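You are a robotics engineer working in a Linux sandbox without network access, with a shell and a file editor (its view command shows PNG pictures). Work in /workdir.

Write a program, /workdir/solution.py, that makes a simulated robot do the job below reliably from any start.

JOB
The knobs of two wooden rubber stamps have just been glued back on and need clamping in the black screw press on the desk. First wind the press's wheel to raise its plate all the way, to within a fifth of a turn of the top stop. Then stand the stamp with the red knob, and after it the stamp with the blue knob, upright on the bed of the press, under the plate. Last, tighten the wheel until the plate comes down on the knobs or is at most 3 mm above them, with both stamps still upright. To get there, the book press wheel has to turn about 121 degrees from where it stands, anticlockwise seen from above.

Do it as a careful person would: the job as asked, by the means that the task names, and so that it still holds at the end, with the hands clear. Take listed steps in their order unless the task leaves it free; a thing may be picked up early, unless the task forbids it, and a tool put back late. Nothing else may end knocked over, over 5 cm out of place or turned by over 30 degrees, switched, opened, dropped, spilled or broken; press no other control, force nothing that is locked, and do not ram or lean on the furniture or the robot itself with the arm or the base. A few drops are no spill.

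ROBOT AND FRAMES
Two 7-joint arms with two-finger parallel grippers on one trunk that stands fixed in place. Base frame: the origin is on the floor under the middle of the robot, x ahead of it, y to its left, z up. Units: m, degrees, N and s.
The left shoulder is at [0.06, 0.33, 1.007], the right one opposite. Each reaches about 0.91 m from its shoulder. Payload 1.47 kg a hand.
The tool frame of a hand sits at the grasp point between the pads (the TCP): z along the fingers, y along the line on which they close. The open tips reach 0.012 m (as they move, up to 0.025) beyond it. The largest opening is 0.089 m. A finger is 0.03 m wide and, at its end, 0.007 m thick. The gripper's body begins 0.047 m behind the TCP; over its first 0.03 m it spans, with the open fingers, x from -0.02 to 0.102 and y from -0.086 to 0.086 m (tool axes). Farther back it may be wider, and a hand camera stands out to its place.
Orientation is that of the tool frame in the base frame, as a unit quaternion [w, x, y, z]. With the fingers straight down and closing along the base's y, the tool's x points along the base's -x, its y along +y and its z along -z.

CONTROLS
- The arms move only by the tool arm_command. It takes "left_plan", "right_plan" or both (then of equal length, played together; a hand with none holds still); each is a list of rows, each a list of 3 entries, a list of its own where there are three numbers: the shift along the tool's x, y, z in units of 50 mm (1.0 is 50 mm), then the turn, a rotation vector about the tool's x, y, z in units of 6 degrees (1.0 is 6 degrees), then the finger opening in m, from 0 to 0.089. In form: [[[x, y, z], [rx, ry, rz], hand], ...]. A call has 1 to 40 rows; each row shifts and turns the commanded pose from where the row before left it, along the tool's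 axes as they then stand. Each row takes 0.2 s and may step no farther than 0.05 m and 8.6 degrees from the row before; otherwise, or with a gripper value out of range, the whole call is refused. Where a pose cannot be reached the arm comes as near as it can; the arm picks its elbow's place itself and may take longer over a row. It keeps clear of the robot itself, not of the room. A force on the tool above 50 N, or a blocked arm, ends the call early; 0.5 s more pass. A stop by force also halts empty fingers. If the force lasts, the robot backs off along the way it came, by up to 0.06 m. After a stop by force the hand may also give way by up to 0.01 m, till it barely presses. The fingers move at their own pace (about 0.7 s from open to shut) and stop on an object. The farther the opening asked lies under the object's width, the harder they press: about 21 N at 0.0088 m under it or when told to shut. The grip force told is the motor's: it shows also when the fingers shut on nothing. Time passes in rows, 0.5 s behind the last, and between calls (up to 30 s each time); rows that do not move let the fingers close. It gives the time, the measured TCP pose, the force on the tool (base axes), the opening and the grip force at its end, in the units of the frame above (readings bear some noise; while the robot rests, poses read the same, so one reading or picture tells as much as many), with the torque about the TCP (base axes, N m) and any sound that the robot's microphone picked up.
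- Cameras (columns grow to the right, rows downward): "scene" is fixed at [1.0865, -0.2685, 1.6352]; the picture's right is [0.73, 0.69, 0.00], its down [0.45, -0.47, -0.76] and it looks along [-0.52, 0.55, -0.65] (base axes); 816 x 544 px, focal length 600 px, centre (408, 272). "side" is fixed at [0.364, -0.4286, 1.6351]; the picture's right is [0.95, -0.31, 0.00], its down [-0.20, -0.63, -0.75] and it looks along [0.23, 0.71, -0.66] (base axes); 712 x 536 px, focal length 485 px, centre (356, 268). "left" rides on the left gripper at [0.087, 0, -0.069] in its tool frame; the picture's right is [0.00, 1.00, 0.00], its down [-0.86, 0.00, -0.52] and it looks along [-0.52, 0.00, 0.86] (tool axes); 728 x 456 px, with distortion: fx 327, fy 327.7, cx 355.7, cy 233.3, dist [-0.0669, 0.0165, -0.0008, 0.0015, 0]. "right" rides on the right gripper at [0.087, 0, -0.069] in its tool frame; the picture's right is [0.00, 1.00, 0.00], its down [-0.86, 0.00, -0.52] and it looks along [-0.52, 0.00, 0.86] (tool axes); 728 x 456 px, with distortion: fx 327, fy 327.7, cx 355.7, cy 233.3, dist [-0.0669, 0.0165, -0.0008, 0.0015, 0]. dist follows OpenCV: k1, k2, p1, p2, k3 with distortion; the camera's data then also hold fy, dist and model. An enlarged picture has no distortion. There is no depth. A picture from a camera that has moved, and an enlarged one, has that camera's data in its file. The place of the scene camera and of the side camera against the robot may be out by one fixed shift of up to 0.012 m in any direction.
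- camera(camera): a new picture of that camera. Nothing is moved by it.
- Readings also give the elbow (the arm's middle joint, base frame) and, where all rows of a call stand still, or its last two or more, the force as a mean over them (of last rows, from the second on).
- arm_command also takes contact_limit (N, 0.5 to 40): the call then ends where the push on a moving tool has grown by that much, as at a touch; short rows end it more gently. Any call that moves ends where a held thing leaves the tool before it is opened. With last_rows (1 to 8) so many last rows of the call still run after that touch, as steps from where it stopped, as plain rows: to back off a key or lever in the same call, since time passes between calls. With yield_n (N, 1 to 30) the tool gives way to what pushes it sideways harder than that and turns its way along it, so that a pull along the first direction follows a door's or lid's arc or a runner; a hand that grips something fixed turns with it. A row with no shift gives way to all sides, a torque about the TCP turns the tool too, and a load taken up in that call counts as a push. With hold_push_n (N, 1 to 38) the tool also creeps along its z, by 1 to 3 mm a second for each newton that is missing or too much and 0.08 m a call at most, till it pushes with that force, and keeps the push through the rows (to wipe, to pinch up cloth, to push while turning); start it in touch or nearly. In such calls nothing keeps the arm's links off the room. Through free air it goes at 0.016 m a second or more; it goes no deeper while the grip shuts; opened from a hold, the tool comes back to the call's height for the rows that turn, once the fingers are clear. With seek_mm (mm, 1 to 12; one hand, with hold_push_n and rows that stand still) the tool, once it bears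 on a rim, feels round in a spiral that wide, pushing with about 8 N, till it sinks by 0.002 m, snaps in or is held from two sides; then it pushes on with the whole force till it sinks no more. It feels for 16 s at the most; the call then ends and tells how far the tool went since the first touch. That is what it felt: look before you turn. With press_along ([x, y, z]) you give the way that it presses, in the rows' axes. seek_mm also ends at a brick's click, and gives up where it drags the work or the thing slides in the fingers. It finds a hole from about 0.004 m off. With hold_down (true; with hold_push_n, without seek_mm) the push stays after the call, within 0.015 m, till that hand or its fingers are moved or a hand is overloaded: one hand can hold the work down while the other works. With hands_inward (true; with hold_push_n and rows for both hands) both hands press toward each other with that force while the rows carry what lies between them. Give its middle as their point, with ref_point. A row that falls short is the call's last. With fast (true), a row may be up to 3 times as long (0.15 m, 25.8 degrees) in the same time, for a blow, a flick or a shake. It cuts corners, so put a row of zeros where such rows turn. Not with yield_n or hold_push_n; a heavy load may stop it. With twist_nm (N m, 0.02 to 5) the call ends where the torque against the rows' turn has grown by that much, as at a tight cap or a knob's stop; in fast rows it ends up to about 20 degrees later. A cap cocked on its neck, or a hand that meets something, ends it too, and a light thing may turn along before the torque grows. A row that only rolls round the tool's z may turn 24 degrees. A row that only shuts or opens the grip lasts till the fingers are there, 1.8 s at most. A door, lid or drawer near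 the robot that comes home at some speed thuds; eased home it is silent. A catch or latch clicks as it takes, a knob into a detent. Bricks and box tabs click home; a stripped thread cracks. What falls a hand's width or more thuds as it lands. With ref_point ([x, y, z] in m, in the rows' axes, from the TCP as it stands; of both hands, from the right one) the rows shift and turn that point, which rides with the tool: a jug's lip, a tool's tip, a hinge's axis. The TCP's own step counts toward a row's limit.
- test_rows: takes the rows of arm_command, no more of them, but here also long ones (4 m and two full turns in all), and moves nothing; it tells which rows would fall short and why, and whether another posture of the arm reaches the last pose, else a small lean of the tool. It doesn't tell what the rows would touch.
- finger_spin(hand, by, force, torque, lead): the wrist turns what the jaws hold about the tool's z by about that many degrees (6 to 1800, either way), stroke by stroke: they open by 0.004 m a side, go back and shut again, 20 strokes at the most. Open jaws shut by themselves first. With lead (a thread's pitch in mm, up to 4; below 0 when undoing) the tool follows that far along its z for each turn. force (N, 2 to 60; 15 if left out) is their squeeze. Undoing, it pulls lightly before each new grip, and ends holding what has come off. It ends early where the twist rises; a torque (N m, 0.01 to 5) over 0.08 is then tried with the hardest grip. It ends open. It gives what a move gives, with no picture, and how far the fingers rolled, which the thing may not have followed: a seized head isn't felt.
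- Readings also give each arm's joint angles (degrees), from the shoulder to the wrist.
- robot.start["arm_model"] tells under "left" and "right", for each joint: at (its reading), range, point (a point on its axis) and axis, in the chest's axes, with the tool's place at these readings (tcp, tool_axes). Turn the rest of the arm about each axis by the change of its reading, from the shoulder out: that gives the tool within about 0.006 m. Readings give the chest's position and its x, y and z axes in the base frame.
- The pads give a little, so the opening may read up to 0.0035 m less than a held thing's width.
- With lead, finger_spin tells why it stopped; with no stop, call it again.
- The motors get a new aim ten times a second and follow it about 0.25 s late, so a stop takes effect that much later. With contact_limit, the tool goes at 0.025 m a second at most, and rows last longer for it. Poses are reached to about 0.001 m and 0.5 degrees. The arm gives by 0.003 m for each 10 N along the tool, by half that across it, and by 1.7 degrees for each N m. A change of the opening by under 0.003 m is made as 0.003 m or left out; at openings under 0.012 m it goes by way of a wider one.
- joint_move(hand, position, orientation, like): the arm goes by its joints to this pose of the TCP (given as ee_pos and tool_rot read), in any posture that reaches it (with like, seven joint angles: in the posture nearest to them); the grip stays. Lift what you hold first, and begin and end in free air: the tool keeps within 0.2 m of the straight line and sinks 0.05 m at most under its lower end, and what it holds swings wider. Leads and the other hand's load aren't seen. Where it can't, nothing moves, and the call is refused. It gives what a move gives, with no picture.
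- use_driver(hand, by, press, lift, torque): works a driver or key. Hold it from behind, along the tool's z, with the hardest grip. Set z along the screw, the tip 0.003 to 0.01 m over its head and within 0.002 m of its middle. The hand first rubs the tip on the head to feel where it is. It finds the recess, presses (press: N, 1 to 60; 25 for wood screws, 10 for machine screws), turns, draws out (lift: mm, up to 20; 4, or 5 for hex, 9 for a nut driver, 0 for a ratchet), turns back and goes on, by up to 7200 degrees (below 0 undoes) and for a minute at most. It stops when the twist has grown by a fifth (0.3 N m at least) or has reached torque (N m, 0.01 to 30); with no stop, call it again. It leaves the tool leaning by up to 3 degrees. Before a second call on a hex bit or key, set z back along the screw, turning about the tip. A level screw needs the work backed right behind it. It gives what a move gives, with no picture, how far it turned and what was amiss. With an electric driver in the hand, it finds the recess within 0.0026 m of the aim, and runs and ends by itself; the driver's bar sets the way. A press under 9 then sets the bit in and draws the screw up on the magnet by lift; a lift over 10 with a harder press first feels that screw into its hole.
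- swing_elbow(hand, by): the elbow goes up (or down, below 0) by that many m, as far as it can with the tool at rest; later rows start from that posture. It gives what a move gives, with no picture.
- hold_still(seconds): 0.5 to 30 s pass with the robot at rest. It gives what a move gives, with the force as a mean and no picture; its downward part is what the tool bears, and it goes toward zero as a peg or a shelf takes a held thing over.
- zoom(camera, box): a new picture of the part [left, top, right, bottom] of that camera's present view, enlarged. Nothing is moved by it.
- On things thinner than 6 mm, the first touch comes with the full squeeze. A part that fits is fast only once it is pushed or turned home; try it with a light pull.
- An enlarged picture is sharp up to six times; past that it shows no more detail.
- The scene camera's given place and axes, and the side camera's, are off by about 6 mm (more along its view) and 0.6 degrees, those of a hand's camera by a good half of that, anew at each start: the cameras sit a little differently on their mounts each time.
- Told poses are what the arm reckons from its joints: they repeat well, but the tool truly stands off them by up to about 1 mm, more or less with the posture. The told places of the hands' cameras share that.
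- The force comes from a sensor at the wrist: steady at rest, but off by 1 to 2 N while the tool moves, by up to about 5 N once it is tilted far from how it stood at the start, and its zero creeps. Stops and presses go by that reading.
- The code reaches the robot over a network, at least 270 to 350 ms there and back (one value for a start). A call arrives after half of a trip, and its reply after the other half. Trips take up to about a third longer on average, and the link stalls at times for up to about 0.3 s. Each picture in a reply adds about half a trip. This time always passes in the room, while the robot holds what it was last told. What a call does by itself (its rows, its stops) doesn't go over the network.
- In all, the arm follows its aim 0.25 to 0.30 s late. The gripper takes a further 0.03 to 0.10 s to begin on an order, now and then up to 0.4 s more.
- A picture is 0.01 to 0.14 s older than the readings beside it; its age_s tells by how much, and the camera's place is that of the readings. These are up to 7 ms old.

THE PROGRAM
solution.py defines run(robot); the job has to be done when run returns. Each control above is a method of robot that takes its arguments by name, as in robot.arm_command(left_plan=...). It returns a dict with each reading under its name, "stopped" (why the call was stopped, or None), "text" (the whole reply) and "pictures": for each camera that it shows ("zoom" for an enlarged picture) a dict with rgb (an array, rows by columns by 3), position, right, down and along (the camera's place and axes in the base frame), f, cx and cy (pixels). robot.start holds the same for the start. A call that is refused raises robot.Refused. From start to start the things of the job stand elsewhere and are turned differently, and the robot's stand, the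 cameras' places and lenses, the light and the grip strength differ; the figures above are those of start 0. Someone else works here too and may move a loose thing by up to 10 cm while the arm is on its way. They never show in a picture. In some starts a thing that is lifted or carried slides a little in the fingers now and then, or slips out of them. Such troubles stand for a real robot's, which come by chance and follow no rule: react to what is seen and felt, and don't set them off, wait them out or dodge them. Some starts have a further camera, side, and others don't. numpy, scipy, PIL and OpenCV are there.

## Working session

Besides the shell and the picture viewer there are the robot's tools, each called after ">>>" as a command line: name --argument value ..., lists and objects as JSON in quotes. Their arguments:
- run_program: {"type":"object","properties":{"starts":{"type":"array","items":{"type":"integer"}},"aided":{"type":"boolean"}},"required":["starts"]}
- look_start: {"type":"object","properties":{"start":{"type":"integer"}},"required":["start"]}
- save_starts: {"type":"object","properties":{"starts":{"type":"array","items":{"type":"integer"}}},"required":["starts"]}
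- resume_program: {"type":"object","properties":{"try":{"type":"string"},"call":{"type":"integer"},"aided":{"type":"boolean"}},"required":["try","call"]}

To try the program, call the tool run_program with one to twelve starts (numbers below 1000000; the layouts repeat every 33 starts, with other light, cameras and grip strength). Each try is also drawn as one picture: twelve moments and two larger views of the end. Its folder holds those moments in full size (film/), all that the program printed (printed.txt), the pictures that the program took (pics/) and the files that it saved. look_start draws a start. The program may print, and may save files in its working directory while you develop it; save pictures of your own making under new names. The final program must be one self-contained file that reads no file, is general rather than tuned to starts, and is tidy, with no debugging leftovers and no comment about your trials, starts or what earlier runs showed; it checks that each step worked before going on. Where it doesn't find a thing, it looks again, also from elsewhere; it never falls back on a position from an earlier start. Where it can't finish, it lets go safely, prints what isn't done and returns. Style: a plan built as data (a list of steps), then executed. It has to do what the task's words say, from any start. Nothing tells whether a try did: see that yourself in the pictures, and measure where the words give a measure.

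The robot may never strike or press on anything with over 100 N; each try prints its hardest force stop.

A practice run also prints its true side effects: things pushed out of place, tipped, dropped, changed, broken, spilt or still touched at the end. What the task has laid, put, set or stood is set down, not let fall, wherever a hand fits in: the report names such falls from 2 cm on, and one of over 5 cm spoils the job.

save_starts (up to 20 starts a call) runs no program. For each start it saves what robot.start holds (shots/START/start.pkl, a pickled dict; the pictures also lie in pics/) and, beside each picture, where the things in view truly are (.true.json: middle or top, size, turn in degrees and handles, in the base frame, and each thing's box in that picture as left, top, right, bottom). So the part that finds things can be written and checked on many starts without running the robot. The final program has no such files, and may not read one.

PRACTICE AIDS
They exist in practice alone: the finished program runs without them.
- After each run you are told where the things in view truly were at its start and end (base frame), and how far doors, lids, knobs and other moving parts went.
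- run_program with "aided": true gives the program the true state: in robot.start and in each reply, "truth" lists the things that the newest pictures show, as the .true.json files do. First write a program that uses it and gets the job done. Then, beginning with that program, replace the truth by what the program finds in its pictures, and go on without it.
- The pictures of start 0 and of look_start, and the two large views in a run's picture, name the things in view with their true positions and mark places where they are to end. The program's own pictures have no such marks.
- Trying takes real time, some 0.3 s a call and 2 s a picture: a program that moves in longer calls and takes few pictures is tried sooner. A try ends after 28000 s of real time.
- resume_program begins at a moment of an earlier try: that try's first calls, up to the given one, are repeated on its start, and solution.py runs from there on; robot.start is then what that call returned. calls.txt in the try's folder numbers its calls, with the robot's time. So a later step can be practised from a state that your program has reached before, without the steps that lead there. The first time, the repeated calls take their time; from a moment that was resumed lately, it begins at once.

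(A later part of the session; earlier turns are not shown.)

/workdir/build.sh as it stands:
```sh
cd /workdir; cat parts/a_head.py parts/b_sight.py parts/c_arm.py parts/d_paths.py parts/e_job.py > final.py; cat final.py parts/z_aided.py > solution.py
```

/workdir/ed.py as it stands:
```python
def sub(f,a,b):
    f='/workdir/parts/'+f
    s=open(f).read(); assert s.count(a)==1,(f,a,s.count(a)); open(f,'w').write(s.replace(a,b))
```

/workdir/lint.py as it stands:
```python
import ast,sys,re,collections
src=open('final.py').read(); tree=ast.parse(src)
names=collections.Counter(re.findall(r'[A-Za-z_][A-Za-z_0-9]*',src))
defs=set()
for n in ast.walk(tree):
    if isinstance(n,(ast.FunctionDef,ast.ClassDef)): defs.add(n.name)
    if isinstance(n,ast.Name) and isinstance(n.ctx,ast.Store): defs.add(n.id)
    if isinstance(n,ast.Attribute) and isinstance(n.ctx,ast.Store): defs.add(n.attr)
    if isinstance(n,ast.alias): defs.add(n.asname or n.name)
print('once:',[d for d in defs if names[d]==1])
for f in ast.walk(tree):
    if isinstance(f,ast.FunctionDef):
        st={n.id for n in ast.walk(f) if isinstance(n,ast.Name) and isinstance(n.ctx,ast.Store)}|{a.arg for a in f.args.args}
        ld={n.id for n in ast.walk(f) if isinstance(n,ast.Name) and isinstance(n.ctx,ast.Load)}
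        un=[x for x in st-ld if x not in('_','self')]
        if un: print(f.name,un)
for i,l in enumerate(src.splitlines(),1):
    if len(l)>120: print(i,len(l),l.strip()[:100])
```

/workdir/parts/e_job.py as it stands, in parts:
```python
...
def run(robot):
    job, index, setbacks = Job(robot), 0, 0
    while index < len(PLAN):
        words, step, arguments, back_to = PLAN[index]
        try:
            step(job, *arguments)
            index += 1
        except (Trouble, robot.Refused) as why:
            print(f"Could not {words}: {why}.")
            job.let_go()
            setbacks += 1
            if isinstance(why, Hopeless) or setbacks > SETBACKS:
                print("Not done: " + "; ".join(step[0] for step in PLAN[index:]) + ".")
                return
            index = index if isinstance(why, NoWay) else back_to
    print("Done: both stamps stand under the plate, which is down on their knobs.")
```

```bash
cd /workdir && export OMP_NUM_THREADS=1 OPENBLAS_NUM_THREADS=1 && (timeout 560 python3 fuzz.py 4 40 0.45 0.25 > f1.txt 2>&1 &) ; timeout 560 python3 fuzz.py 100 40 0.45 0.25 > f2.txt 2>&1; sleep 2; cat f1.txt f2.txt | cut -c1-700
```

```text
seed 4 layout 29 OK calls 245 21s 
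   #20 MOVED red [-0.214 -0.496  0.   ] [-0.161 -0.437  0.   ] | #40 SLIP red 0.037 | #40 red FALLEN [-0.155 -0.402  0.015] az 96 | #76 red stands [-0.212 -0.231  0.   ]  | #85 MOVED blue [-0.213 -0.385  0.   ] [-0.14 -0.45  0.  ] | #103 red stands [-0.078  0.082  0.026]  | #128 SLIP blue 0.010 | #128 blue stands [-0.165 -0.365  0.   ]  | #153 SLIP blue 0.010 | #153 blue stands [-0.167 -0.318  0.   ]  | #176 SLIP blue 0.010 | #176 blue FALLEN [-0.189 -0.201  0.015] az 121 | #206 blue stands [-0.214 -0.188  0.   ]  | #228 blue stands [-0.071 -0.028  0.026]  | #245 SAYS Done: both stamps stand under the plate, which is down on their knobs.
seed 5 layout 0 OK calls 152 9s 
   #21 MOVED blue [-0.16 -0.19  0.  ] [-0.119 -0.229  0.   ] | #31 SLIP red 0.010 | #31 red stands [-0.249 -0.219  0.   ]  | #39 MOVED red [-0.249 -0.219  0.   ] [-0.229 -0.156  0.   ] | #61 SLIDE red 0.010 | #64 red stands [-0.177  0.067  0.   ]  | #81 red stands [-0.07   0.069  0.026]  | #99 SLIP blue 0.009 | #99 blue stands [-0.165 -0.061  0.   ]  | #127 blue stands [-0.072 -0.072  0.026]  | #152 SAYS Done: both stamps stand under the plate, which is down on their knobs.
seed 6 layout 17 OK calls 170 12s 
   #19 MOVED red [-0.238 -0.349  0.   ] [-0.207 -0.384  0.   ] | #20 MOVED blue [-0.154 -0.305  0.   ] [-0.186 -0.237  0.   ] | #22 MOVED red [-0.207 -0.384  0.   ] [-0.158 -0.426  0.   ] | #64 SLIDE red 0.036 | #67 red stands [-0.179  0.052  0.   ]  | #88 red stands [-0.075  0.043  0.026]  | #114 SLIP blue 0.010 | #114 blue stands [-0.2   -0.156  0.   ]  | #139 blue stands [-0.074 -0.072  0.026]  | #170 SAYS Done: both stamps stand under the plate, which is down on their knobs.
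seed 7 layout 22 OK calls 129 13s 
   #28 MOVED red [-0.222 -0.394  0.   ] [-0.18  -0.385  0.   ] | #28 empty grip | #32 MOVED blue [-0.174 -0.253  0.   ] [-0.243 -0.238  0.   ] | #42 KNOCK blue ball 23 -0.004 held | #42 blue FALLEN [-0.239 -0.241  0.015] az 69 | #46 red stands [-0.085  0.036  0.026]  | #83 SLIDE blue 0.030 | #88 blue stands [-0.204 -0.184  0.   ]  | #113 blue stands [-0.072 -0.084  0.026]  | #129 SAYS Done: both stamps stand under the plate, which is down on their knobs.
seed 8 layout 7 OK calls 317 22s 
   #32 MOVED red [-0.217 -0.3    0.   ] [-0.161 -0.362  0.   ] | #32 empty grip | #46 SLIP red 0.036 | #46 red stands [-0.174 -0.081  0.   ]  | #68 MOVED blue [-0.231 -0.147  0.   ] [-0.187 -0.183  0.   ] | #70 MOVED red [-0.174 -0.081  0.   ] [-0.205 -0.003  0.   ] | #70 KNOCK red ball 17 -0.005  | #70 red FALLEN [-0.203 -0.013  0.015] az -139 | #71 empty grip | #101 red stands [-0.194 -0.031  0.   ]  | #120 SLIP red 0.010 | #120 red stands [-0.199 -0.008  0.   ]  | #152 SLIP red 0.007 | #152 red stands [-0.17  0.08  0.  ]  | #193 red stands [-0.082  0.073  0.026]  | #215 SLIP blue 0.010 | #215 blue FALLEN [-0.206 -0.166  0.015] az -174 | #255 blue stands [-0.183 -0.203  0.   ]  | #288 blue
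seed 9 layout 31 OK calls 175 13s 
   #37 red stands [-0.081  0.081  0.026]  | #58 SLIP blue 0.010 | #58 blue stands [-0.195 -0.082  0.   ]  | #80 SLIP blue 0.007 | #80 blue FALLEN [-0.145 -0.021  0.015] az -176 | #111 blue stands [-0.182  0.028  0.   ]  | #143 blue stands [-0.079 -0.027  0.026]  | #175 SAYS Done: both stamps stand under the plate, which is down on their knobs.
seed 10 layout 8 OK calls 93 5s 
   #15 MOVED red [-0.248 -0.404  0.   ] [-0.234 -0.311  0.   ] | #33 SLIDE red 0.010 | #36 red stands [-0.179  0.084  0.   ]  | #55 red stands [-0.073  0.062  0.026]  | #74 blue stands [-0.081 -0.026  0.026]  | #93 SAYS Done: both stamps stand under the plate, which is down on their knobs.
seed 11 layout 30 OK calls 193 15s 
   #34 MOVED red [-0.156 -0.424  0.   ] [-0.212 -0.47   0.   ] | #35 empty grip | #56 SLIDE red 0.036 | #59 red stands [-0.176  0.033  0.   ]  | #72 SLIP red 0.010 | #72 red stands [-0.162  0.052  0.   ]  | #93 MOVED red [-0.162  0.052  0.   ] [-0.212  0.128  0.   ] | #93 empty grip | #117 SLIP red 0.009 | #117 red stands [-0.165  0.072  0.   ]  | #133 SLIDE red 0.019 | #136 red stands [-0.176  0.067  0.   ]  | #159 red stands [-0.064  0.074  0.026]  | #179 blue stands [-0.066 -0.021  0.026]  | #193 SAYS Done: both stamps stand under the plate, which is down on their knobs.
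seed 12 layout 32 FAIL calls 271 86s 
   #23 MOVED blue [-0.262 -0.337  0.   ] [-0.186 -0.363  0.   ] | #37 KNOCK blue ball 16 0.038 held | #37 blue FALLEN [-0.177 -0.359  0.015] az 72 | #37 SLIDE red 0.036 | #40 red stands [-0.179  0.036  0.   ]  | #61 SLIP red 0.007 | #61 red FALLEN [-0.112  0.066  0.041] az -18 | #93 SAYS Could not stand the red stamp under the plate: the red stamp is out of reach. | #112 SAYS Could not stand the red stamp under the plate: the red stamp is out of reach. | #127 SAYS Could not stand the red stamp under the plate: the red stamp is out of reach. | #159 MOVED blue [-0.177 -0.359  0.015] [-0.243 -0.337  0.015] | #160 SAYS Could not stand the red stamp under the plate: the red stamp is out of reach.
seed 13 layout 27 OK calls 119 12s 
   #17 MOVED red [-0.155 -0.285  0.   ] [-0.251 -0.309  0.   ] | #45 MOVED red [-0.251 -0.309  0.   ] [-0.178 -0.243  0.   ] | #75 red stands [-0.078  0.074  0.026]  | #94 blue stands [-0.076 -0.022  0.026]  | #119 SAYS Done: both stamps stand under the plate, which is down on their knobs.
seed 14 layout 21 OK calls 121 8s 
   #35 red stands [-0.078  0.057  0.026]  | #51 SLIP blue 0.010 | #51 blue stands [-0.184 -0.344  0.   ]  | #75 SLIP blue 0.010 | #75 blue stands [-0.186 -0.304  0.   ]  | #104 blue stands [-0.066 -0.084  0.026]  | #121 SAYS Done: both stamps stand under the plate, which is down on their knobs.
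seed 15 layout 23 OK calls 190 22s 
   #28 red stands [-0.2   0.02  0.  ]  | #57 SLIDE red 0.010 | #60 red stands [-0.182  0.09   0.   ]  | #73 SLIDE red 0.019 | #76 red stands [-0.182  0.063  0.   ]  | #93 red stands [-0.074  0.076  0.026]  | #111 SLIP blue 0.018 | #111 blue stands [-0.213 -0.361  0.   ]  | #168 blue stands [-0.077 -0.033  0.026]  | #175 SAYS Could not see that both still stand there: no free way was found for the arm. | #177 SAYS Could not take the hands away: no free way was found for the arm. | #190 SAYS Done: both stamps stand under the plate, which is down on their knobs.
seed 16 layout 27 OK calls 210 35s 
   #36 SLIP red 0.036 | #36 red FALLEN [-0.168 -0.086  0.015] az -71 | #61 MOVED blue [-0.24  -0.095  0.   ] [-0.223 -0.046  0.   ] | #94 blue stands [-0.203  0.062  0.   ]  | #105 MOVED blue [-0.203  0.062  0.   ] [-0.223  0.022  0.   ] | #113 SLIP red 0.034 | #113 red FALLEN [-0.223 -0.145  0.015] az 110 | #137 SLIDE red 0.028 | #142 red stands [-0.202 -0.149  0.   ]  | #162 red stands [-0.081 -0.054  0.026]  | #192 blue stands [-0.073  0.042  0.026]  | #210 SAYS Done: both stamps stand under the plate, which is down on their knobs.
seed 17 layout 3 OK calls 84 5s 
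   #13 MOVED red [-0.152 -0.386  0.   ] [-0.2   -0.374  0.   ] | #32 red stands [-0.085  0.055  0.026]  | #61 blue stands [-0.081 -0.079  0.026]  | #84 SAYS Done: both stamps stand under the plate, which is down on their knobs.
seed 18 layout 7 OK calls 152 13s 
   #27 MOVED red [-0.217 -0.3    0.   ] [-0.13  -0.296  0.   ] | #34 MOVED red [-0.13  -0.296  0.   ] [-0.187 -0.342  0.   ] | #52 SLIP red 0.036 | #52 red FALLEN [-0.174 -0.09   0.015] az 123 | #81 red stands [-0.181 -0.02   0.   ]  | #111 red stands [-0.074  0.055  0.026]  | #130 blue stands [-0.064 -0.038  0.026]  | #152 SAYS Done: both stamps stand under the plate, which is down on their knobs.
seed 19 layout 11 OK calls 168 14s 
   #21 MOVED blue [-0.152 -0.326  0.   ] [-0.141 -0.393  0.   ] | #24 MOVED red [-0.2 -0.4  0. ] [-0.146 -0.473  0.   ] | #47 red stands [-0.194  0.02   0.   ]  | #68 red stands [-0.073  0.037  0.026]  | #95 SLIDE blue 0.010 | #98 blue stands [-0.179 -0.078  0.   ]  | #126 SLIDE blue 0.008 | #129 blue stands [-0.179 -0.06   0.   ]  | #146 blue stands [-0.075 -0.087  0.026]  | #168 SAYS Done: both stamps stand under the plate, which is down on their knobs.
seed 20 layout 8 OK calls 183 12s 
   #19 MOVED red [-0.248 -0.404  0.   ] [-0.198 -0.432  0.   ] | #26 MOVED red [-0.198 -0.432  0.   ] [-0.239 -0.469  0.   ] | #67 red stands [-0.086 -0.023  0.026]  | #92 SLIP blue 0.010 | #92 blue stands [-0.17  -0.221  0.   ]  | #119 SLIDE blue 0.019 | #123 blue stands [-0.181  0.072  0.   ]  | #140 blue stands [-0.075  0.072  0.026]  | #183 SAYS Done: both stamps stand under the plate, which is down on their knobs.
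seed 21 layout 12 OK calls 150 8s 
   #40 SLIDE red 0.010 | #43 red stands [-0.182 -0.064  0.   ]  | #62 MOVED blue [-0.175 -0.164  0.   ] [-0.23  -0.115  0.   ] | #69 SLIDE red 0.010 | #72 red stands [-0.182  0.063  0.   ]  | #89 red stands [-0.078  0.066  0.026]  | #100 MOVED blue [-0.23  -0.115  0.   ] [-0.178 -0.144  0.   ] | #128 SLIDE blue 0.005 | #131 blue stands [-0.076 -0.052  0.026]  | #150 SAYS Done: both stamps stand under the plate, which is down on their knobs.
seed 22 layout 21 OK calls 157 12s 
   #27 MOVED blue [-0.182 -0.347  0.   ] [-0.226 -0.35   0.   ] | #31 KNOCK blue ball 16 0.034 held | #31 blue FALLEN [-0.226 -0.329  0.015] az 39 | #35 red stands [-0.082  0.056  0.026]  | #42 MOVED blue [-0.226 -0.329  0.015] [-0.265 -0.391  0.015] | #65 blue stands [-0.208 -0.283  0.   ]  | #81 SLIP blue 0.010 | #81 blue stands [-0.187 -0.16   0.   ]  | #101 SLIDE blue 0.008 | #104 blue stands [-0.181 -0.042  0.   ]  | #119 SLIDE blue 0.036 | #122 blue stands [-0.181 -0.078  0.   ]  | #139 blue stands [-0.07  -0.032  0.026]  | #157 SAYS Done: both stamps stand under the plate, which is down on their knobs.
seed 23 layout 13 OK calls 137 13s 
   #22 MOVED red [-0.186 -0.258  0.   ] [-0.102 -0.292  0.   ] | #29 MOVED red [-0.102 -0.292  0.   ] [-0.095 -0.369  0.   ] | #55 red stands [-0.08   0.051  0.026]  | #79 SLIDE blue 0.019 | #82 blue stands [-0.18  -0.085  0.   ]  | #96 SLIDE blue 0.010 | #99 blue stands [-0.18  -0.075  0.   ]  | #116 blue stands [-0.067 -0.072  0.026]  | #137 SAYS Done: both stamps stand under the plate, which is down on their knobs.
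seed 24 layout 24 OK calls 188 18s 
   #20 MOVED red [-0.263 -0.485  0.   ] [-0.204 -0.464  0.   ] | #31 MOVED red [-0.204 -0.464  0.   ] [-0.246 -0.381  0.   ] | #53 SLIP red 0.036 | #53 red FALLEN [-0.244 -0.263  0.015] az 112 | #78 SLIDE red 0.036 | #83 red stands [-0.189 -0.187  0.   ]  | #111 SLIDE red 0.010 | #114 red stands [-0.179  0.049  0.   ]  | #131 red stands [-0.07   0.047  0.026]  | #153 blue stands [-0.075 -0.067  0.026]  | #188 SAYS Done: both stamps stand under the plate, which is down on their knobs.
seed 25 layout 30 OK calls 199 18s 
   #24 SLIP red 0.036 | #24 red FALLEN [-0.153 -0.357  0.015] az 71 | #46 SLIDE red 0.033 | #50 red stands [-0.192 -0.285  0.   ]  | #76 MOVED red [-0.192 -0.285  0.   ] [-0.214 -0.368  0.   ] | #77 empty grip | #91 SLIDE red 0.010 | #94 red stands [-0.179  0.095  0.   ]  | #112 red stands [-0.071  0.053  0.026]  | #118 MOVED blue [-0.204 -0.16   0.   ] [-0.245 -0.13   0.   ] | #137 SLIP blue 0.008 | #137 blue FALLEN [-0.154 -0.048  0.015] az 131 | #168 blue stands [-0.206  0.021  0.   ]  | #185 blue stands [-0.067 -0.035  0.026]  | #199 SAYS Done: both stamps stand under the plate, which is down on their knobs.
seed 26 layout 18 OK calls 135 11s 
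   #28 MOVED red [-0.214 -0.349  0.   ] [-0.209 -0.267  0.   ] | #28 KNOCK red ball 17 -0.006  | #28 red FALLEN [-0.199 -0.261  0.015] az 141 | #29 empty grip | #40 MOVED red [-0.199 -0.261  0.015] [-0.214 -0.195  0.015] | #56 SLIDE red 0.027 | #62 red stands [-0.201 -0.127  0.   ]  | #92 red stands [-0.067  0.05   0.026]  | #112 blue stands [-0.069 -0.054  0.026]  | #135 SAYS Done: both stamps stand under the plate, which is down on their knobs.
seed 27 layout 7 OK calls 184 11s 
   #29 MOVED blue [-0.231 -0.147  0.   ] [-0.223 -0.207  0.   ] | #31 KNOCK blue ball 20 -0.005  | #31 blue FALLEN [-0.205 -0.227  0.015] az -11 | #36 SLIDE red 0.036 | #39 red stands [-0.179  0.059  0.   ]  | #57 MOVED red [-0.179  0.059  0.   ] [-0.233  0.038  0.   ] | #84 red stands [-0.069  0.061  0.026]  | #105 SLIDE blue 0.037 | #109 blue stands [-0.179 -0.22   0.   ]  | #142 blue stands [-0.072 -0.064  0.026]  | #184 SAYS Done: both stamps stand under the plate, which is down on their knobs.
seed 28 layout 7 OK calls 233 16s 
   #21 MOVED blue [-0.231 -0.147  0.   ] [-0.235 -0.192  0.   ] | #33 KNOCK blue ball 21 -0.004  | #33 blue FALLEN [-0.216 -0.183  0.015] az -14 | #38 SLIDE red 0.036 | #38 KNOCK blue ball 16 0.058 held | #41 red stands [-0.178  0.06   0.   ]  | #72 red stands [-0.07   0.053  0.026]  | #99 SLIP blue 0.032 | #99 blue FALLEN [-0.212 -0.16   0.015] az 151 | #127 MOVED blue [-0.212 -0.16   0.015] [-0.183 -0.071  0.015] | #151 SLIDE blue 0.032 | #155 blue stands [-0.209  0.051  0.   ]  | #185 SLIDE blue 0.007 | #188 blue stands [-0.178 -0.05   0.   ]  | #205 blue stands [-0.07  -0.042  0.026]  | #233 SAYS Done: both stamps stand under the plate, which is down on their knobs.
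seed 29 layout 23 OK calls 156 17s 
   #14 MOVED red [-0.188 -0.479  0.   ] [-0.156 -0.388  0.   ] | #43 SLIP red 0.037 | #43 red FALLEN [-0.154 -0.366  0.015] az -29 | #51 MOVED blue [-0.223 -0.36   0.   ] [-0.2   -0.409  0.   ] | #78 red stands [-0.207 -0.282  0.   ]  | #100 red stands [-0.076  0.069  0.026]  | #121 blue stands [-0.083 -0.049  0.026]  | #156 SAYS Done: both stamps stand under the plate, which is down on their knobs.
seed 30 layout 24 OK calls 202 16s 
   #22 MOVED blue [-0.184 -0.379  0.   ] [-0.121 -0.337  0.   ] | #32 SLIP red 0.036 | #32 red stands [-0.258 -0.486  0.   ]  | #54 SLIP red 0.010 | #54 red FALLEN [-0.219 -0.368  0.015] az 63 | #81 SLIP red 0.097 | #81 red FALLEN [-0.188 -0.201  0.015] az 141 | #102 SLIDE red 0.035 | #106 red stands [-0.18  -0.154  0.   ]  | #139 red stands [-0.071  0.052  0.026]  | #159 blue stands [-0.071 -0.031  0.026]  | #202 SAYS Done: both stamps stand under the plate, which is down on their knobs.
seed 31 layout 16 OK calls 87 5s 
   #15 MOVED red [-0.165 -0.385  0.   ] [-0.093 -0.44   0.   ] | #43 red stands [-0.074  0.048  0.026]  | #71 blue stands [-0.07  -0.092  0.026]  | #87 SAYS Done: both stamps stand under the plate, which is down on their knobs.
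seed 32 layout 30 OK calls 193 24s 
   #13 MOVED red [-0.156 -0.424  0.   ] [-0.161 -0.478  0.   ] | #19 MOVED red [-0.161 -0.478  0.   ] [-0.086 -0.432  0.   ] | #39 SLIP red 0.036 | #39 red FALLEN [-0.125 -0.302  0.015] az 62 | #67 SLIP red 0.036 | #67 red FALLEN [-0.149 -0.286  0.015] az -4 | #90 SLIP red 0.011 | #90 red FALLEN [-0.186 -0.318  0.015] az 167 | #114 red stands [-0.2  -0.27  0.  ]  | #138 SLIDE red 0.036 | #141 red stands [-0.184  0.03   0.   ]  | #158 red stands [-0.072  0.047  0.026]  | #179 blue stands [-0.072 -0.06   0.026]  | #193 SAYS Done: both stamps stand under the plate, which is down on their knobs.
seed 33 layout 12 OK calls 132 8s 
   #36 MOVED red [-0.251 -0.313  0.   ] [-0.251 -0.26   0.   ] | #37 empty grip | #38 MOVED blue [-0.175 -0.164  0.   ] [-0.143 -0.248  0.   ] | #52 SLIDE red 0.010 | #55 red stands [-0.177  0.033  0.   ]  | #85 red stands [-0.072  0.033  0.026]  | #113 blue stands [-0.071 -0.079  0.026]  | #132 SAYS Done: both stamps stand under the plate, which is down on their knobs.
< truncated lines 61-79 >
...eed 107 layout 30 OK calls 131 10s 
   #16 MOVED red [-0.156 -0.424  0.   ] [-0.237 -0.375  0.   ] | #41 MOVED red [-0.237 -0.375  0.   ] [-0.144 -0.371  0.   ] | #42 empty grip | #58 SLIDE red 0.036 | #61 red stands [-0.181  0.055  0.   ]  | #74 SLIP red 0.010 | #74 red stands [-0.172  0.053  0.   ]  | #96 red stands [-0.07   0.042  0.026]  | #115 blue stands [-0.07  -0.077  0.026]  | #131 SAYS Done: both stamps stand under the plate, which is down on their knobs.
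seed 108 layout 31 OK calls 174 12s 
   #21 MOVED red [-0.242 -0.347  0.   ] [-0.204 -0.374  0.   ] | #57 SLIDE red 0.010 | #60 red stands [-0.176 -0.102  0.   ]  | #85 SLIDE red 0.010 | #88 red stands [-0.176  0.055  0.   ]  | #105 red stands [-0.071  0.072  0.026]  | #120 SLIDE blue 0.010 | #123 blue stands [-0.176 -0.036  0.   ]  | #140 blue stands [-0.072 -0.026  0.026]  | #174 SAYS Done: both stamps stand under the plate, which is down on their knobs.
seed 109 layout 10 OK calls 162 13s 
   #20 MOVED blue [-0.188 -0.28   0.   ] [-0.104 -0.24   0.   ] | #45 red stands [-0.076  0.049  0.026]  | #71 SLIP blue 0.010 | #71 blue FALLEN [-0.171 -0.158  0.015] az -68 | #91 MOVED blue [-0.171 -0.158  0.015] [-0.217 -0.098  0.015] | #92 empty grip | #127 blue stands [-0.204 -0.136  0.   ]  | #148 blue stands [-0.078 -0.082  0.026]  | #162 SAYS Done: both stamps stand under the plate, which is down on their knobs.
seed 110 layout 20 OK calls 100 8s 
   #38 red stands [-0.213  0.076  0.   ]  | #62 red stands [-0.072  0.074  0.026]  | #82 blue stands [-0.084 -0.042  0.026]  | #100 SAYS Done: both stamps stand under the plate, which is down on their knobs.
seed 111 layout 30 OK calls 214 18s 
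   #20 MOVED blue [-0.204 -0.16   0.   ] [-0.199 -0.105  0.   ] | #36 MOVED red [-0.156 -0.424  0.   ] [-0.187 -0.337  0.   ] | #63 SLIP red 0.036 | #63 red FALLEN [-0.165 -0.327  0.015] az -30 | #84 SLIP red 0.015 | #84 red FALLEN [-0.169 -0.336  0.015] az 128 | #109 red stands [-0.21  -0.254  0.   ]  | #144 red stands [-0.075  0.058  0.026]  | #162 SLIDE blue 0.006 | #165 blue stands [-0.09  -0.046  0.026]  | #181 blue stands [-0.177 -0.051  0.   ]  | #199 blue stands [-0.068 -0.039  0.026]  | #214 SAYS Done: both stamps stand under the plate, which is down on their knobs.
seed 112 layout 30 OK calls 140 11s 
   #38 MOVED red [-0.156 -0.424  0.   ] [-0.191 -0.376  0.   ] | #38 KNOCK red ball 20 -0.005  | #38 red FALLEN [-0.203 -0.375  0.015] az -140 | #39 empty grip | #67 red stands [-0.2  -0.38  0.  ]  | #80 SLIDE red 0.010 | #83 red stands [-0.183  0.079  0.   ]  | #100 red stands [-0.07   0.083  0.026]  | #125 blue stands [-0.074 -0.029  0.026]  | #140 SAYS Done: both stamps stand under the plate, which is down on their knobs.
seed 113 layout 30 OK calls 137 9s 
   #9 MOVED red [-0.156 -0.424  0.   ] [-0.062 -0.435  0.   ] | #12 MOVED blue [-0.204 -0.16   0.   ] [-0.245 -0.085  0.   ] | #31 KNOCK blue ball 22 -0.004 held | #31 blue FALLEN [-0.255 -0.081  0.015] az 80 | #35 red stands [-0.074  0.069  0.026]  | #102 blue stands [-0.183 -0.057  0.   ]  | #122 blue stands [-0.073 -0.029  0.026]  | #137 SAYS Done: both stamps stand under the plate, which is down on their knobs.
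seed 114 layout 29 OK calls 192 17s 
   #31 SLIP red 0.036 | #31 red FALLEN [-0.134 -0.31   0.015] az 30 | #47 MOVED blue [-0.213 -0.385  0.   ] [-0.206 -0.426  0.   ] | #55 SLIP red 0.007 | #55 red FALLEN [-0.136 -0.29   0.015] az 145 | #69 MOVED red [-0.136 -0.29   0.015] [-0.186 -0.248  0.015] | #89 red stands [-0.185 -0.23   0.   ]  | #127 red stands [-0.068  0.059  0.026]  | #152 SLIDE blue 0.010 | #156 blue stands [-0.18  -0.069  0.   ]  | #174 blue stands [-0.075 -0.073  0.026]  | #192 SAYS Done: both stamps stand under the plate, which is down on their knobs.
seed 115 layout 7 OK calls 164 19s 
   #26 MOVED red [-0.217 -0.3    0.   ] [-0.166 -0.339  0.   ] | #37 MOVED red [-0.166 -0.339  0.   ] [-0.132 -0.364  0.   ] | #59 SLIP red 0.036 | #59 red FALLEN [-0.156 -0.242  0.015] az 142 | #89 SLIDE red 0.096 | #95 red stands [-0.181 -0.313  0.   ]  | #123 red stands [-0.079  0.064  0.026]  | #144 blue stands [-0.075 -0.034  0.026]  | #164 SAYS Done: both stamps stand under the plate, which is down on their knobs.
seed 116 layout 23 OK calls 125 16s 
   #20 MOVED blue [-0.223 -0.36   0.   ] [-0.238 -0.41   0.   ] | #23 SLIDE red 0.008 | #30 red stands [-0.201  0.023  0.   ]  | #63 red stands [-0.071  0.08   0.026]  | #82 SLIDE blue 0.037 | #87 blue stands [-0.207  0.05   0.   ]  | #107 blue stands [-0.074 -0.002  0.026]  | #125 SAYS Done: both stamps stand under the plate, which is down on their knobs.
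seed 117 layout 8 OK calls 142 9s 
   #17 MOVED red [-0.248 -0.404  0.   ] [-0.248 -0.486  0.   ] | #21 MOVED blue [-0.171 -0.36   0.   ] [-0.178 -0.402  0.   ] | #57 red stands [-0.073  0.075  0.026]  | #74 SLIP blue 0.010 | #74 blue stands [-0.191 -0.3    0.   ]  | #119 blue stands [-0.08  -0.042  0.026]  | #142 SAYS Done: both stamps stand under the plate, which is down on their knobs.
seed 118 layout 21 OK calls 88 6s 
   #35 red stands [-0.079  0.058  0.026]  | #51 SLIDE blue 0.010 | #54 blue stands [-0.178 -0.069  0.   ]  | #71 blue stands [-0.071 -0.07   0.026]  | #88 SAYS Done: both stamps stand under the plate, which is down on their knobs.
seed 119 layout 19 OK calls 98 11s 
   #18 MOVED red [-0.257 -0.362  0.   ] [-0.195 -0.325  0.   ] | #30 MOVED red [-0.195 -0.325  0.   ] [-0.141 -0.407  0.   ] | #50 red stands [-0.077  0.079  0.026]  | #70 blue stands [-0.076 -0.027  0.026]  | #98 SAYS Done: both stamps stand under the plate, which is down on their knobs.
seed 120 layout 8 OK calls 133 8s 
   #14 MOVED red [-0.248 -0.404  0.   ] [-0.206 -0.437  0.   ] | #32 MOVED blue [-0.171 -0.36   0.   ] [-0.197 -0.284  0.   ] | #37 SLIDE red 0.036 | #37 KNOCK blue ball 16 0.049 held | #37 blue FALLEN [-0.186 -0.274  0.015] az -11 | #40 red stands [-0.181  0.06   0.   ]  | #67 red stands [-0.072  0.065  0.026]  | #95 blue stands [-0.184 -0.288  0.   ]  | #114 blue stands [-0.08  -0.085  0.026]  | #133 SAYS Done: both stamps stand under the plate, which is down on their knobs.
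seed 121 layout 12 OK calls 258 20s 
   #20 MOVED blue [-0.175 -0.164  0.   ] [-0.211 -0.091  0.   ] | #41 KNOCK blue ball 16 0.047 held | #41 blue FALLEN [-0.205 -0.089  0.015] az 27 | #45 red stands [-0.076  0.019  0.026]  | #60 MOVED blue [-0.205 -0.089  0.015] [-0.211 -0.03   0.015] | #102 blue laid [-0.182 -0.094  0.015] | #133 SLIDE blue 0.038 | #137 blue stands [-0.19  -0.107  0.   ]  | #168 SLIDE blue 0.010 | #171 blue stands [-0.173 -0.086  0.   ]  | #186 SLIP blue 0.032 | #186 blue FALLEN [-0.182 -0.113  0.015] az -94 | #210 SLIDE blue 0.032 | #215 blue stands [-0.205 -0.209  0.   ]  | #241 blue stands [-0.061 -0.089  0.026]  | #258 SAYS Done: both stamps stand under the plate, which is down on their knobs.
seed 122 layout 5 OK calls 243 25s 
   #15 MOVED red [-0.198 -0.352  0.   ] [-0.149 -0.388  0.   ] | #55 SLIP red 0.010 | #55 red stands [-0.218 -0.137  0.   ]  | #73 MOVED blue [-0.158 -0.083  0.   ] [-0.21   0.001  0.   ] | #78 KNOCK blue ball 16 0.007 held | #78 blue FALLEN [-0.198  0.003  0.015] az 102 | #80 SLIDE red 0.006 | #81 KNOCK blue ball 10 0.044 held | #83 KNOCK blue ball 4 0.025 held | #84 red stands [-0.164 -0.019  0.   ]  | #126 red stands [-0.082 -0.069  0.026]  | #147 SLIP blue 0.031 | #147 blue FALLEN [-0.191  0.053  0.015] az -51 | #181 blue laid [-0.207 -0.234  0.015] | #207 blue stands [-0.212 -0.239  0.   ]  | #227 blue stands [-0.083  0.034  0.026]  | #243 SAYS Done: both stamps stand under the plate, w
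seed 123 layout 19 OK calls 212 19s 
   #22 MOVED red [-0.257 -0.362  0.   ] [-0.227 -0.293  0.   ] | #27 MOVED red [-0.227 -0.293  0.   ] [-0.154 -0.334  0.   ] | #54 SLIP red 0.036 | #54 red stands [-0.145 -0.298  0.   ]  | #80 red stands [-0.081  0.059  0.026]  | #102 SLIDE blue 0.010 | #105 blue stands [-0.179 -0.058  0.   ]  | #126 SLIP blue 0.035 | #126 blue FALLEN [-0.169 -0.039  0.015] az 157 | #153 SLIDE blue 0.030 | #157 blue stands [-0.206 -0.042  0.   ]  | #183 blue stands [-0.075 -0.038  0.026]  | #212 SAYS Done: both stamps stand under the plate, which is down on their knobs.
seed 124 layout 27 OK calls 127 10s 
   #17 MOVED red [-0.155 -0.285  0.   ] [-0.201 -0.254  0.   ] | #17 MOVED blue [-0.24  -0.095  0.   ] [-0.203 -0.045  0.   ] | #60 red stands [-0.08   0.058  0.026]  | #78 SLIDE blue 0.010 | #81 blue stands [-0.181 -0.03   0.   ]  | #98 blue stands [-0.073 -0.06   0.026]  | #127 SAYS Done: both stamps stand under the plate, which is down on their knobs.
seed 125 layout 3 OK calls 164 13s 
   #30 SLIP red 0.036 | #30 red FALLEN [-0.183 -0.286  0.015] az -52 | #57 red stands [-0.197 -0.349  0.   ]  | #85 red stands [-0.082  0.068  0.026]  | #103 MOVED blue [-0.26  -0.223  0.   ] [-0.219 -0.229  0.   ] | #103 empty grip | #121 blue stands [-0.079 -0.025  0.026]  | #164 SAYS Done: both stamps stand under the plate, which is down on their knobs.
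seed 126 layout 20 OK calls 114 8s 
   #38 red stands [-0.215  0.082  0.   ]  | #62 red stands [-0.073  0.08   0.026]  | #82 blue stands [-0.086 -0.036  0.026]  | #114 SAYS Done: both stamps stand under the plate, which is down on their knobs.
seed 127 layout 23 OK calls 249 39s 
   #17 MOVED red [-0.188 -0.479  0.   ] [-0.233 -0.45   0.   ] | #26 MOVED blue [-0.223 -0.36   0.   ] [-0.184 -0.416  0.   ] | #42 SLIDE red 0.100 | #47 red stands [-0.212  0.021  0.   ]  | #72 red stands [-0.076  0.076  0.026]  | #102 SLIDE blue 0.015 | #105 blue stands [-0.184 -0.416  0.   ]  | #125 SLIP blue 0.037 | #125 blue FALLEN [-0.18  -0.385  0.015] az 106 | #177 blue stands [-0.198 -0.283  0.   ]  | #200 blue stands [-0.2    0.053  0.   ]  | #231 blue stands [-0.083 -0.013  0.026]  | #249 SAYS Done: both stamps stand under the plate, which is down on their knobs.
seed 128 layout 24 OK calls 157 15s 
   #21 MOVED red [-0.263 -0.485  0.   ] [-0.177 -0.477  0.   ] | #31 MOVED blue [-0.184 -0.379  0.   ] [-0.156 -0.312  0.   ] | #38 SLIP red 0.036 | #38 red FALLEN [-0.105 -0.341  0.015] az -93 | #63 SLIDE red 0.094 | #68 red stands [-0.207 -0.422  0.   ]  | #81 SLIDE red 0.036 | #84 red stands [-0.18   0.063  0.   ]  | #102 red stands [-0.075  0.065  0.026]  | #122 blue stands [-0.079 -0.044  0.026]  | #157 SAYS Done: both stamps stand under the plate, which is down on their knobs.
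seed 129 layout 6 OK calls 101 6s 
   #17 MOVED red [-0.152 -0.449  0.   ] [-0.208 -0.477  0.   ] | #36 red stands [-0.084  0.019  0.026]  | #54 MOVED blue [-0.196 -0.379  0.   ] [-0.195 -0.317  0.   ] | #84 blue stands [-0.072 -0.075  0.026]  | #101 SAYS Done: both stamps stand under the plate, which is down on their knobs.
seed 130 layout 12 OK calls 201 16s 
   #33 MOVED red [-0.251 -0.313  0.   ] [-0.219 -0.274  0.   ] | #44 MOVED red [-0.219 -0.274  0.   ] [-0.197 -0.218  0.   ] | #83 red stands [-0.082 -0.055  0.026]  | #99 SLIDE blue 0.008 | #102 blue stands [-0.182  0.025  0.   ]  | #131 SLIDE blue 0.010 | #134 blue stands [-0.182  0.044  0.   ]  | #151 blue stands [-0.071  0.045  0.026]  | #201 SAYS Done: both stamps stand under the plate, which is down on their knobs.
seed 131 layout 10 OK calls 127 9s 
   #28 MOVED blue [-0.188 -0.28   0.   ] [-0.244 -0.21   0.   ] | #32 KNOCK blue ball 22 -0.005 held | #32 blue FALLEN [-0.233 -0.226  0.015] az -41 | #36 red stands [-0.08   0.019  0.026]  | #75 blue stands [-0.2   -0.248  0.   ]  | #82 MOVED blue [-0.2   -0.248  0.   ] [-0.237 -0.215  0.   ] | #105 blue stands [-0.072 -0.075  0.026]  | #127 SAYS Done: both stamps stand under the plate, which is down on their knobs.
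seed 132 layout 20 OK calls 129 17s 
   #21 MOVED blue [-0.236 -0.146  0.   ] [-0.174 -0.1    0.   ] | #49 red stands [-0.079  0.068  0.026]  | #68 SLIDE blue 0.010 | #74 blue stands [-0.208  0.038  0.   ]  | #94 blue stands [-0.085 -0.018  0.026]  | #129 SAYS Done: both stamps stand under the plate, which is down on their knobs.
seed 133 layout 1 OK calls 146 10s 
   #20 MOVED red [-0.252 -0.381  0.   ] [-0.256 -0.456  0.   ] | #27 MOVED red [-0.256 -0.456  0.   ] [-0.167 -0.419  0.   ] | #51 SLIDE red 0.010 | #54 red stands [-0.176  0.05   0.   ]  | #67 SLIDE red 0.010 | #70 red stands [-0.177  0.036  0.   ]  | #83 SLIP red 0.010 | #83 red stands [-0.197  0.046  0.   ]  | #108 red stands [-0.071  0.049  0.026]  | #126 blue stands [-0.073 -0.041  0.026]  | #146 SAYS Done: both stamps stand under the plate, which is down on their knobs.
seed 134 layout 13 OK calls 98 8s 
   #18 MOVED red [-0.186 -0.258  0.   ] [-0.231 -0.251  0.   ] | #40 MOVED red [-0.231 -0.251  0.   ] [-0.242 -0.291  0.   ] | #59 red stands [-0.084  0.026  0.026]  | #79 blue stands [-0.072 -0.068  0.026]  | #98 SAYS Done: both stamps stand under the plate, which is down on their knobs.
seed 135 layout 29 OK calls 159 14s 
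   #32 SLIP red 0.036 | #32 red stands [-0.204 -0.457  0.   ]  | #53 red stands [-0.198  0.082  0.   ]  | #69 SLIDE red 0.006 | #73 red stands [-0.175  0.028  0.   ]  | #103 red stands [-0.063  0.082  0.026]  | #121 MOVED blue [-0.213 -0.385  0.   ] [-0.223 -0.43   0.   ] | #142 blue stands [-0.067 -0.059  0.026]  | #159 SAYS Done: both stamps stand under the plate, which is down on their knobs.
seed 136 layout 23 OK calls 149 16s 
   #11 MOVED blue [-0.223 -0.36   0.   ] [-0.17  -0.306  0.   ] | #32 red stands [-0.183  0.094  0.   ]  | #54 red stands [-0.072  0.083  0.026]  | #66 MOVED blue [-0.17  -0.306  0.   ] [-0.082 -0.268  0.   ] | #66 empty grip | #93 blue stands [-0.204  0.051  0.   ]  | #117 blue stands [-0.078 -0.014  0.026]  | #149 SAYS Done: both stamps stand under the plate, which is down on their knobs.
seed 137 layout 7 OK calls 96 7s 
   #40 red stands [-0.087  0.059  0.026]  | #64 SLIP blue 0.006 | #64 blue stands [-0.09  -0.056  0.026]  | #96 SAYS Done: both stamps stand under the plate, which is down on their knobs.
seed 138 layout 23 OK calls 166 17s 
   #33 SLIDE red 0.037 | #39 red stands [-0.194  0.088  0.   ]  | #55 MOVED red [-0.194  0.088  0.   ] [-0.203  0.017  0.   ] | #56 empty grip | #71 SLIP red 0.010 | #71 red stands [-0.179  0.081  0.   ]  | #112 red stands [-0.078  0.09   0.026]  | #128 SLIDE blue 0.025 | #131 blue stands [-0.224 -0.36   0.   ]  | #148 blue stands [-0.088 -0.     0.026]  | #166 SAYS Done: both stamps stand under the plate, which is down on their knobs.
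seed 139 layout 25 OK calls 134 10s 
   #20 MOVED red [-0.157 -0.406  0.   ] [-0.148 -0.447  0.   ] | #48 SLIDE red 0.036 | #51 red stands [-0.182  0.033  0.   ]  | #68 SLIDE red 0.027 | #71 red stands [-0.182  0.051  0.   ]  | #88 red stands [-0.08   0.066  0.026]  | #117 blue stands [-0.078 -0.053  0.026]  | #134 SAYS Done: both stamps stand under the plate, which is down on their knobs.
```

```bash
cd /workdir && grep -h '^seed' f1.txt f2.txt | awk '{print $5}' | sort | uniq -c; grep -h -A3 -E 'FAIL|CRASH' f1.txt f2.txt | cut -c1-1800; echo; grep -h -B1 'Could not' f1.txt f2.txt | grep '^seed'; grep -h -o -E '(HIT|TOUCH|LET FALL|REFUSED)[^|]*' f1.txt f2.txt
```

```text
      1 FAIL
     71 OK
seed 12 layout 32 FAIL calls 271 86s 
   #23 MOVED blue [-0.262 -0.337  0.   ] [-0.186 -0.363  0.   ] | #37 KNOCK blue ball 16 0.038 held | #37 blue FALLEN [-0.177 -0.359  0.015] az 72 | #37 SLIDE red 0.036 | #40 red stands [-0.179  0.036  0.   ]  | #61 SLIP red 0.007 | #61 red FALLEN [-0.112  0.066  0.041] az -18 | #93 SAYS Could not stand the red stamp under the plate: the red stamp is out of reach. | #112 SAYS Could not stand the red stamp under the plate: the red stamp is out of reach. | #127 SAYS Could not stand the red stamp under the plate: the red stamp is out of reach. | #159 MOVED blue [-0.177 -0.359  0.015] [-0.243 -0.337  0.015] | #160 SAYS Could not stand the red stamp under the plate: the red stamp is out of reach. | #181 SAYS Could not stand the red stamp under the plate: the red stamp is out of reach. | #204 SAYS Could not stand the red stamp under the plate: the red stamp is out of reach. | #229 SAYS Could not stand the red stamp under the plate: the red stamp is out of reach. | #256 SAYS Could not stand the red stamp under the plate: the red stamp is out of reach.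 | #271 SAYS Could not stand the red stamp under the plate: the red stamp is out of reach. | #271 SAYS Not done: stand the red stamp under the plate; stand the blue stamp under the plate; see that both stand there; bring the plate down on the knobs; see that both still stand there; take the hands away.
seed 13 layout 27 OK calls 119 12s 
   #17 MOVED red [-0.155 -0.285  0.   ] [-0.251 -0.309  0.   ] | #45 MOVED red [-0.251 -0.309  0.   ] [-0.178 -0.243  0.   ] | #75 red stands [-0.078  0.074  0.026]  | #94 blue stands [-0.076 -0.022  0.026]  | #119 SAYS Done: both stamps stand under the plate, which is down on their knobs.

seed 12 layout 32 FAIL calls 271 86s 
seed 15 layout 23 OK calls 190 22s 
seed 34 layout 20 OK calls 197 25s 
```

```bash
cd /workdir && python3 - <<'E'
from ed import sub
sub('e_job.py','''        except (Trouble, robot.Refused) as why:
            print(f"Could not {words}: {why}.")''','''        except Exception as why:        # whatever it is, the hands have to let go safely
            print(f"Could not {words}: {why}.")''')
E
sh build.sh; python3 lint.py; cp final.py solution.py; tail -22 solution.py; grep -h -A1 -E 'seed (15|34) ' f1.txt | cut -c1-1500
```

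```text
once: ['run']
search_press ['row']
    ("see that both still stand there", Job.check_stamps, (), 3),
    ("take the hands away", Job.park_both, (), 10),
]
SETBACKS = 8


def run(robot):
    job, index, setbacks = Job(robot), 0, 0
    while index < len(PLAN):
        words, step, arguments, back_to = PLAN[index]
        try:
            step(job, *arguments)
            index += 1
        except Exception as why:        # whatever it is, the hands have to let go safely
            print(f"Could not {words}: {why}.")
            job.let_go()
            setbacks += 1
            if isinstance(why, Hopeless) or setbacks > SETBACKS:
                print("Not done: " + "; ".join(step[0] for step in PLAN[index:]) + ".")
                return
            index = index if isinstance(why, NoWay) else back_to
    print("Done: both stamps stand under the plate, which is down on their knobs.")
seed 15 layout 23 OK calls 190 22s 
   #28 red stands [-0.2   0.02  0.  ]  | #57 SLIDE red 0.010 | #60 red stands [-0.182  0.09   0.   ]  | #73 SLIDE red 0.019 | #76 red stands [-0.182  0.063  0.   ]  | #93 red stands [-0.074  0.076  0.026]  | #111 SLIP blue 0.018 | #111 blue stands [-0.213 -0.361  0.   ]  | #168 blue stands [-0.077 -0.033  0.026]  | #175 SAYS Could not see that both still stand there: no free way was found for the arm. | #177 SAYS Could not take the hands away: no free way was found for the arm. | #190 SAYS Done: both stamps stand under the plate, which is down on their knobs.
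--
seed 34 layout 20 OK calls 197 25s 
   #21 MOVED red [-0.2   -0.248  0.   ] [-0.247 -0.281  0.   ] | #33 MOVED red [-0.247 -0.281  0.   ] [-0.213 -0.222  0.   ] | #55 SLIDE red 0.037 | #57 red stands [-0.158 -0.184  0.   ]  | #76 SLIP red 0.019 | #76 red stands [-0.21   0.054  0.   ]  | #132 red stands [-0.069  0.071  0.026]  | #165 blue stands [-0.08  -0.018  0.026]  | #171 SAYS Could not see that both still stand there: no free way was found for the arm. | #197 SAYS Done: both stamps stand under the plate, which is down on their knobs.
```

>>> run_program --starts '[214,56]'

```text
start 214: the program ran to its end; ended at 398 s after 227 calls; force stops 0; side effects: none; picture: runs/032_start214/film.png
truly, at the start (base frame, m): book press wheel middle [0.786, 0.315, 1.046], turned to 140.5 degrees (shut 0.0, open 1425.0); sold stamp middle [0.625, -0.075, 0.8], turned 35.0 degrees; paid stamp middle [0.548, 0.122, 0.8], turned 20.0 degrees
truly, at the end (base frame, m): book press wheel middle [0.796, 0.307, 1.046], turned to 293.3 degrees (shut 0.0, open 1425.0); sold stamp middle [0.711, 0.342, 0.825], turned 23.0 degrees; book press bed top [0.79, 0.31, 0.786], turned -90.0 degrees; paid stamp middle [0.716, 0.235, 0.825], turned -2.0 degrees
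truly, parts that move: book press wheel turns from 0 (shut) to 1425 (open) degrees: 140.5 at the start, 0 to 293.8 on the way, 293.3 at the end; book press platen slides from 0 (shut) to 99 (open) mm: 9.8 at the start, 0 to 20.4 on the way, 20.4 at the end; top low filing cabinet drawer slides from 0 (shut) to 465 (open) mm: 0 at the start, 0 to 0 on the way, 0 at the end; typewriter a key slides from 0 (shut) to 5 (open) mm: -0 at the start, -0 to -0 on the way, -0 at the end; typewriter q key slides from 0 (shut) to 5 (open) mm: -0 at the start, -0 to -0 on the way, -0 at the end; typewriter z key slides from 0 (shut) to 5 (open) mm: -0 at the start, -0 to -0 on the way, -0 at the end; typewriter w key slides from 0 (shut) to 5 (open) mm: -0 at the start, -0 to -0 on the way, -0 at the end; typewriter s key slides from 0 (shut) to 5 (open) mm: -0 at the start, -0 to -0 on the way, -0 at the end
Done: both stamps stand under the plate, which is down on their knobs.

start 56: the program ran to its end; ended at 457 s after 265 calls; force stops 0; side effects: none; picture: runs/032_start56/film.png
truly, at the start (base frame, m): book press wheel middle [0.368, 0.814, 1.046], turned to 140.5 degrees (shut 0.0, open 1425.0); sold stamp middle [0.581, 0.341, 0.8], turned -150.0 degrees; paid stamp middle [0.472, 0.401, 0.8], turned -18.0 degrees
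truly, at the end (base frame, m): book press wheel middle [0.381, 0.816, 1.046], turned to 293.4 degrees (shut 0.0, open 1425.0); sold stamp middle [0.285, 0.801, 0.825], turned -60.0 degrees; book press bed top [0.375, 0.813, 0.786], turned -45.0 degrees; paid stamp middle [0.346, 0.713, 0.825], turned 44.0 degrees
truly, parts that move: book press wheel turns from 0 (shut) to 1425 (open) degrees: 140.5 at the start, 0 to 293.6 on the way, 293.4 at the end; book press platen slides from 0 (shut) to 99 (open) mm: 9.8 at the start, 0 to 20.4 on the way, 20.4 at the end; top low filing cabinet drawer slides from 0 (shut) to 465 (open) mm: 0 at the start, 0 to 0 on the way, 0 at the end; typewriter q key slides from 0 (shut) to 5 (open) mm: -0 at the start, -0 to -0 on the way, -0 at the end; typewriter a key slides from 0 (shut) to 5 (open) mm: -0 at the start, -0 to -0 on the way, -0 at the end; typewriter w key slides from 0 (shut) to 5 (open) mm: -0 at the start, -0 to -0 on the way, -0 at the end; typewriter z key slides from 0 (shut) to 5 (open) mm: -0 at the start, -0 to -0 on the way, -0 at the end; typewriter s key slides from 0 (shut) to 5 (open) mm: -0 at the start, -0 to -0 on the way, -0 at the end
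Done: both stamps stand under the plate, which is down on their knobs.
```

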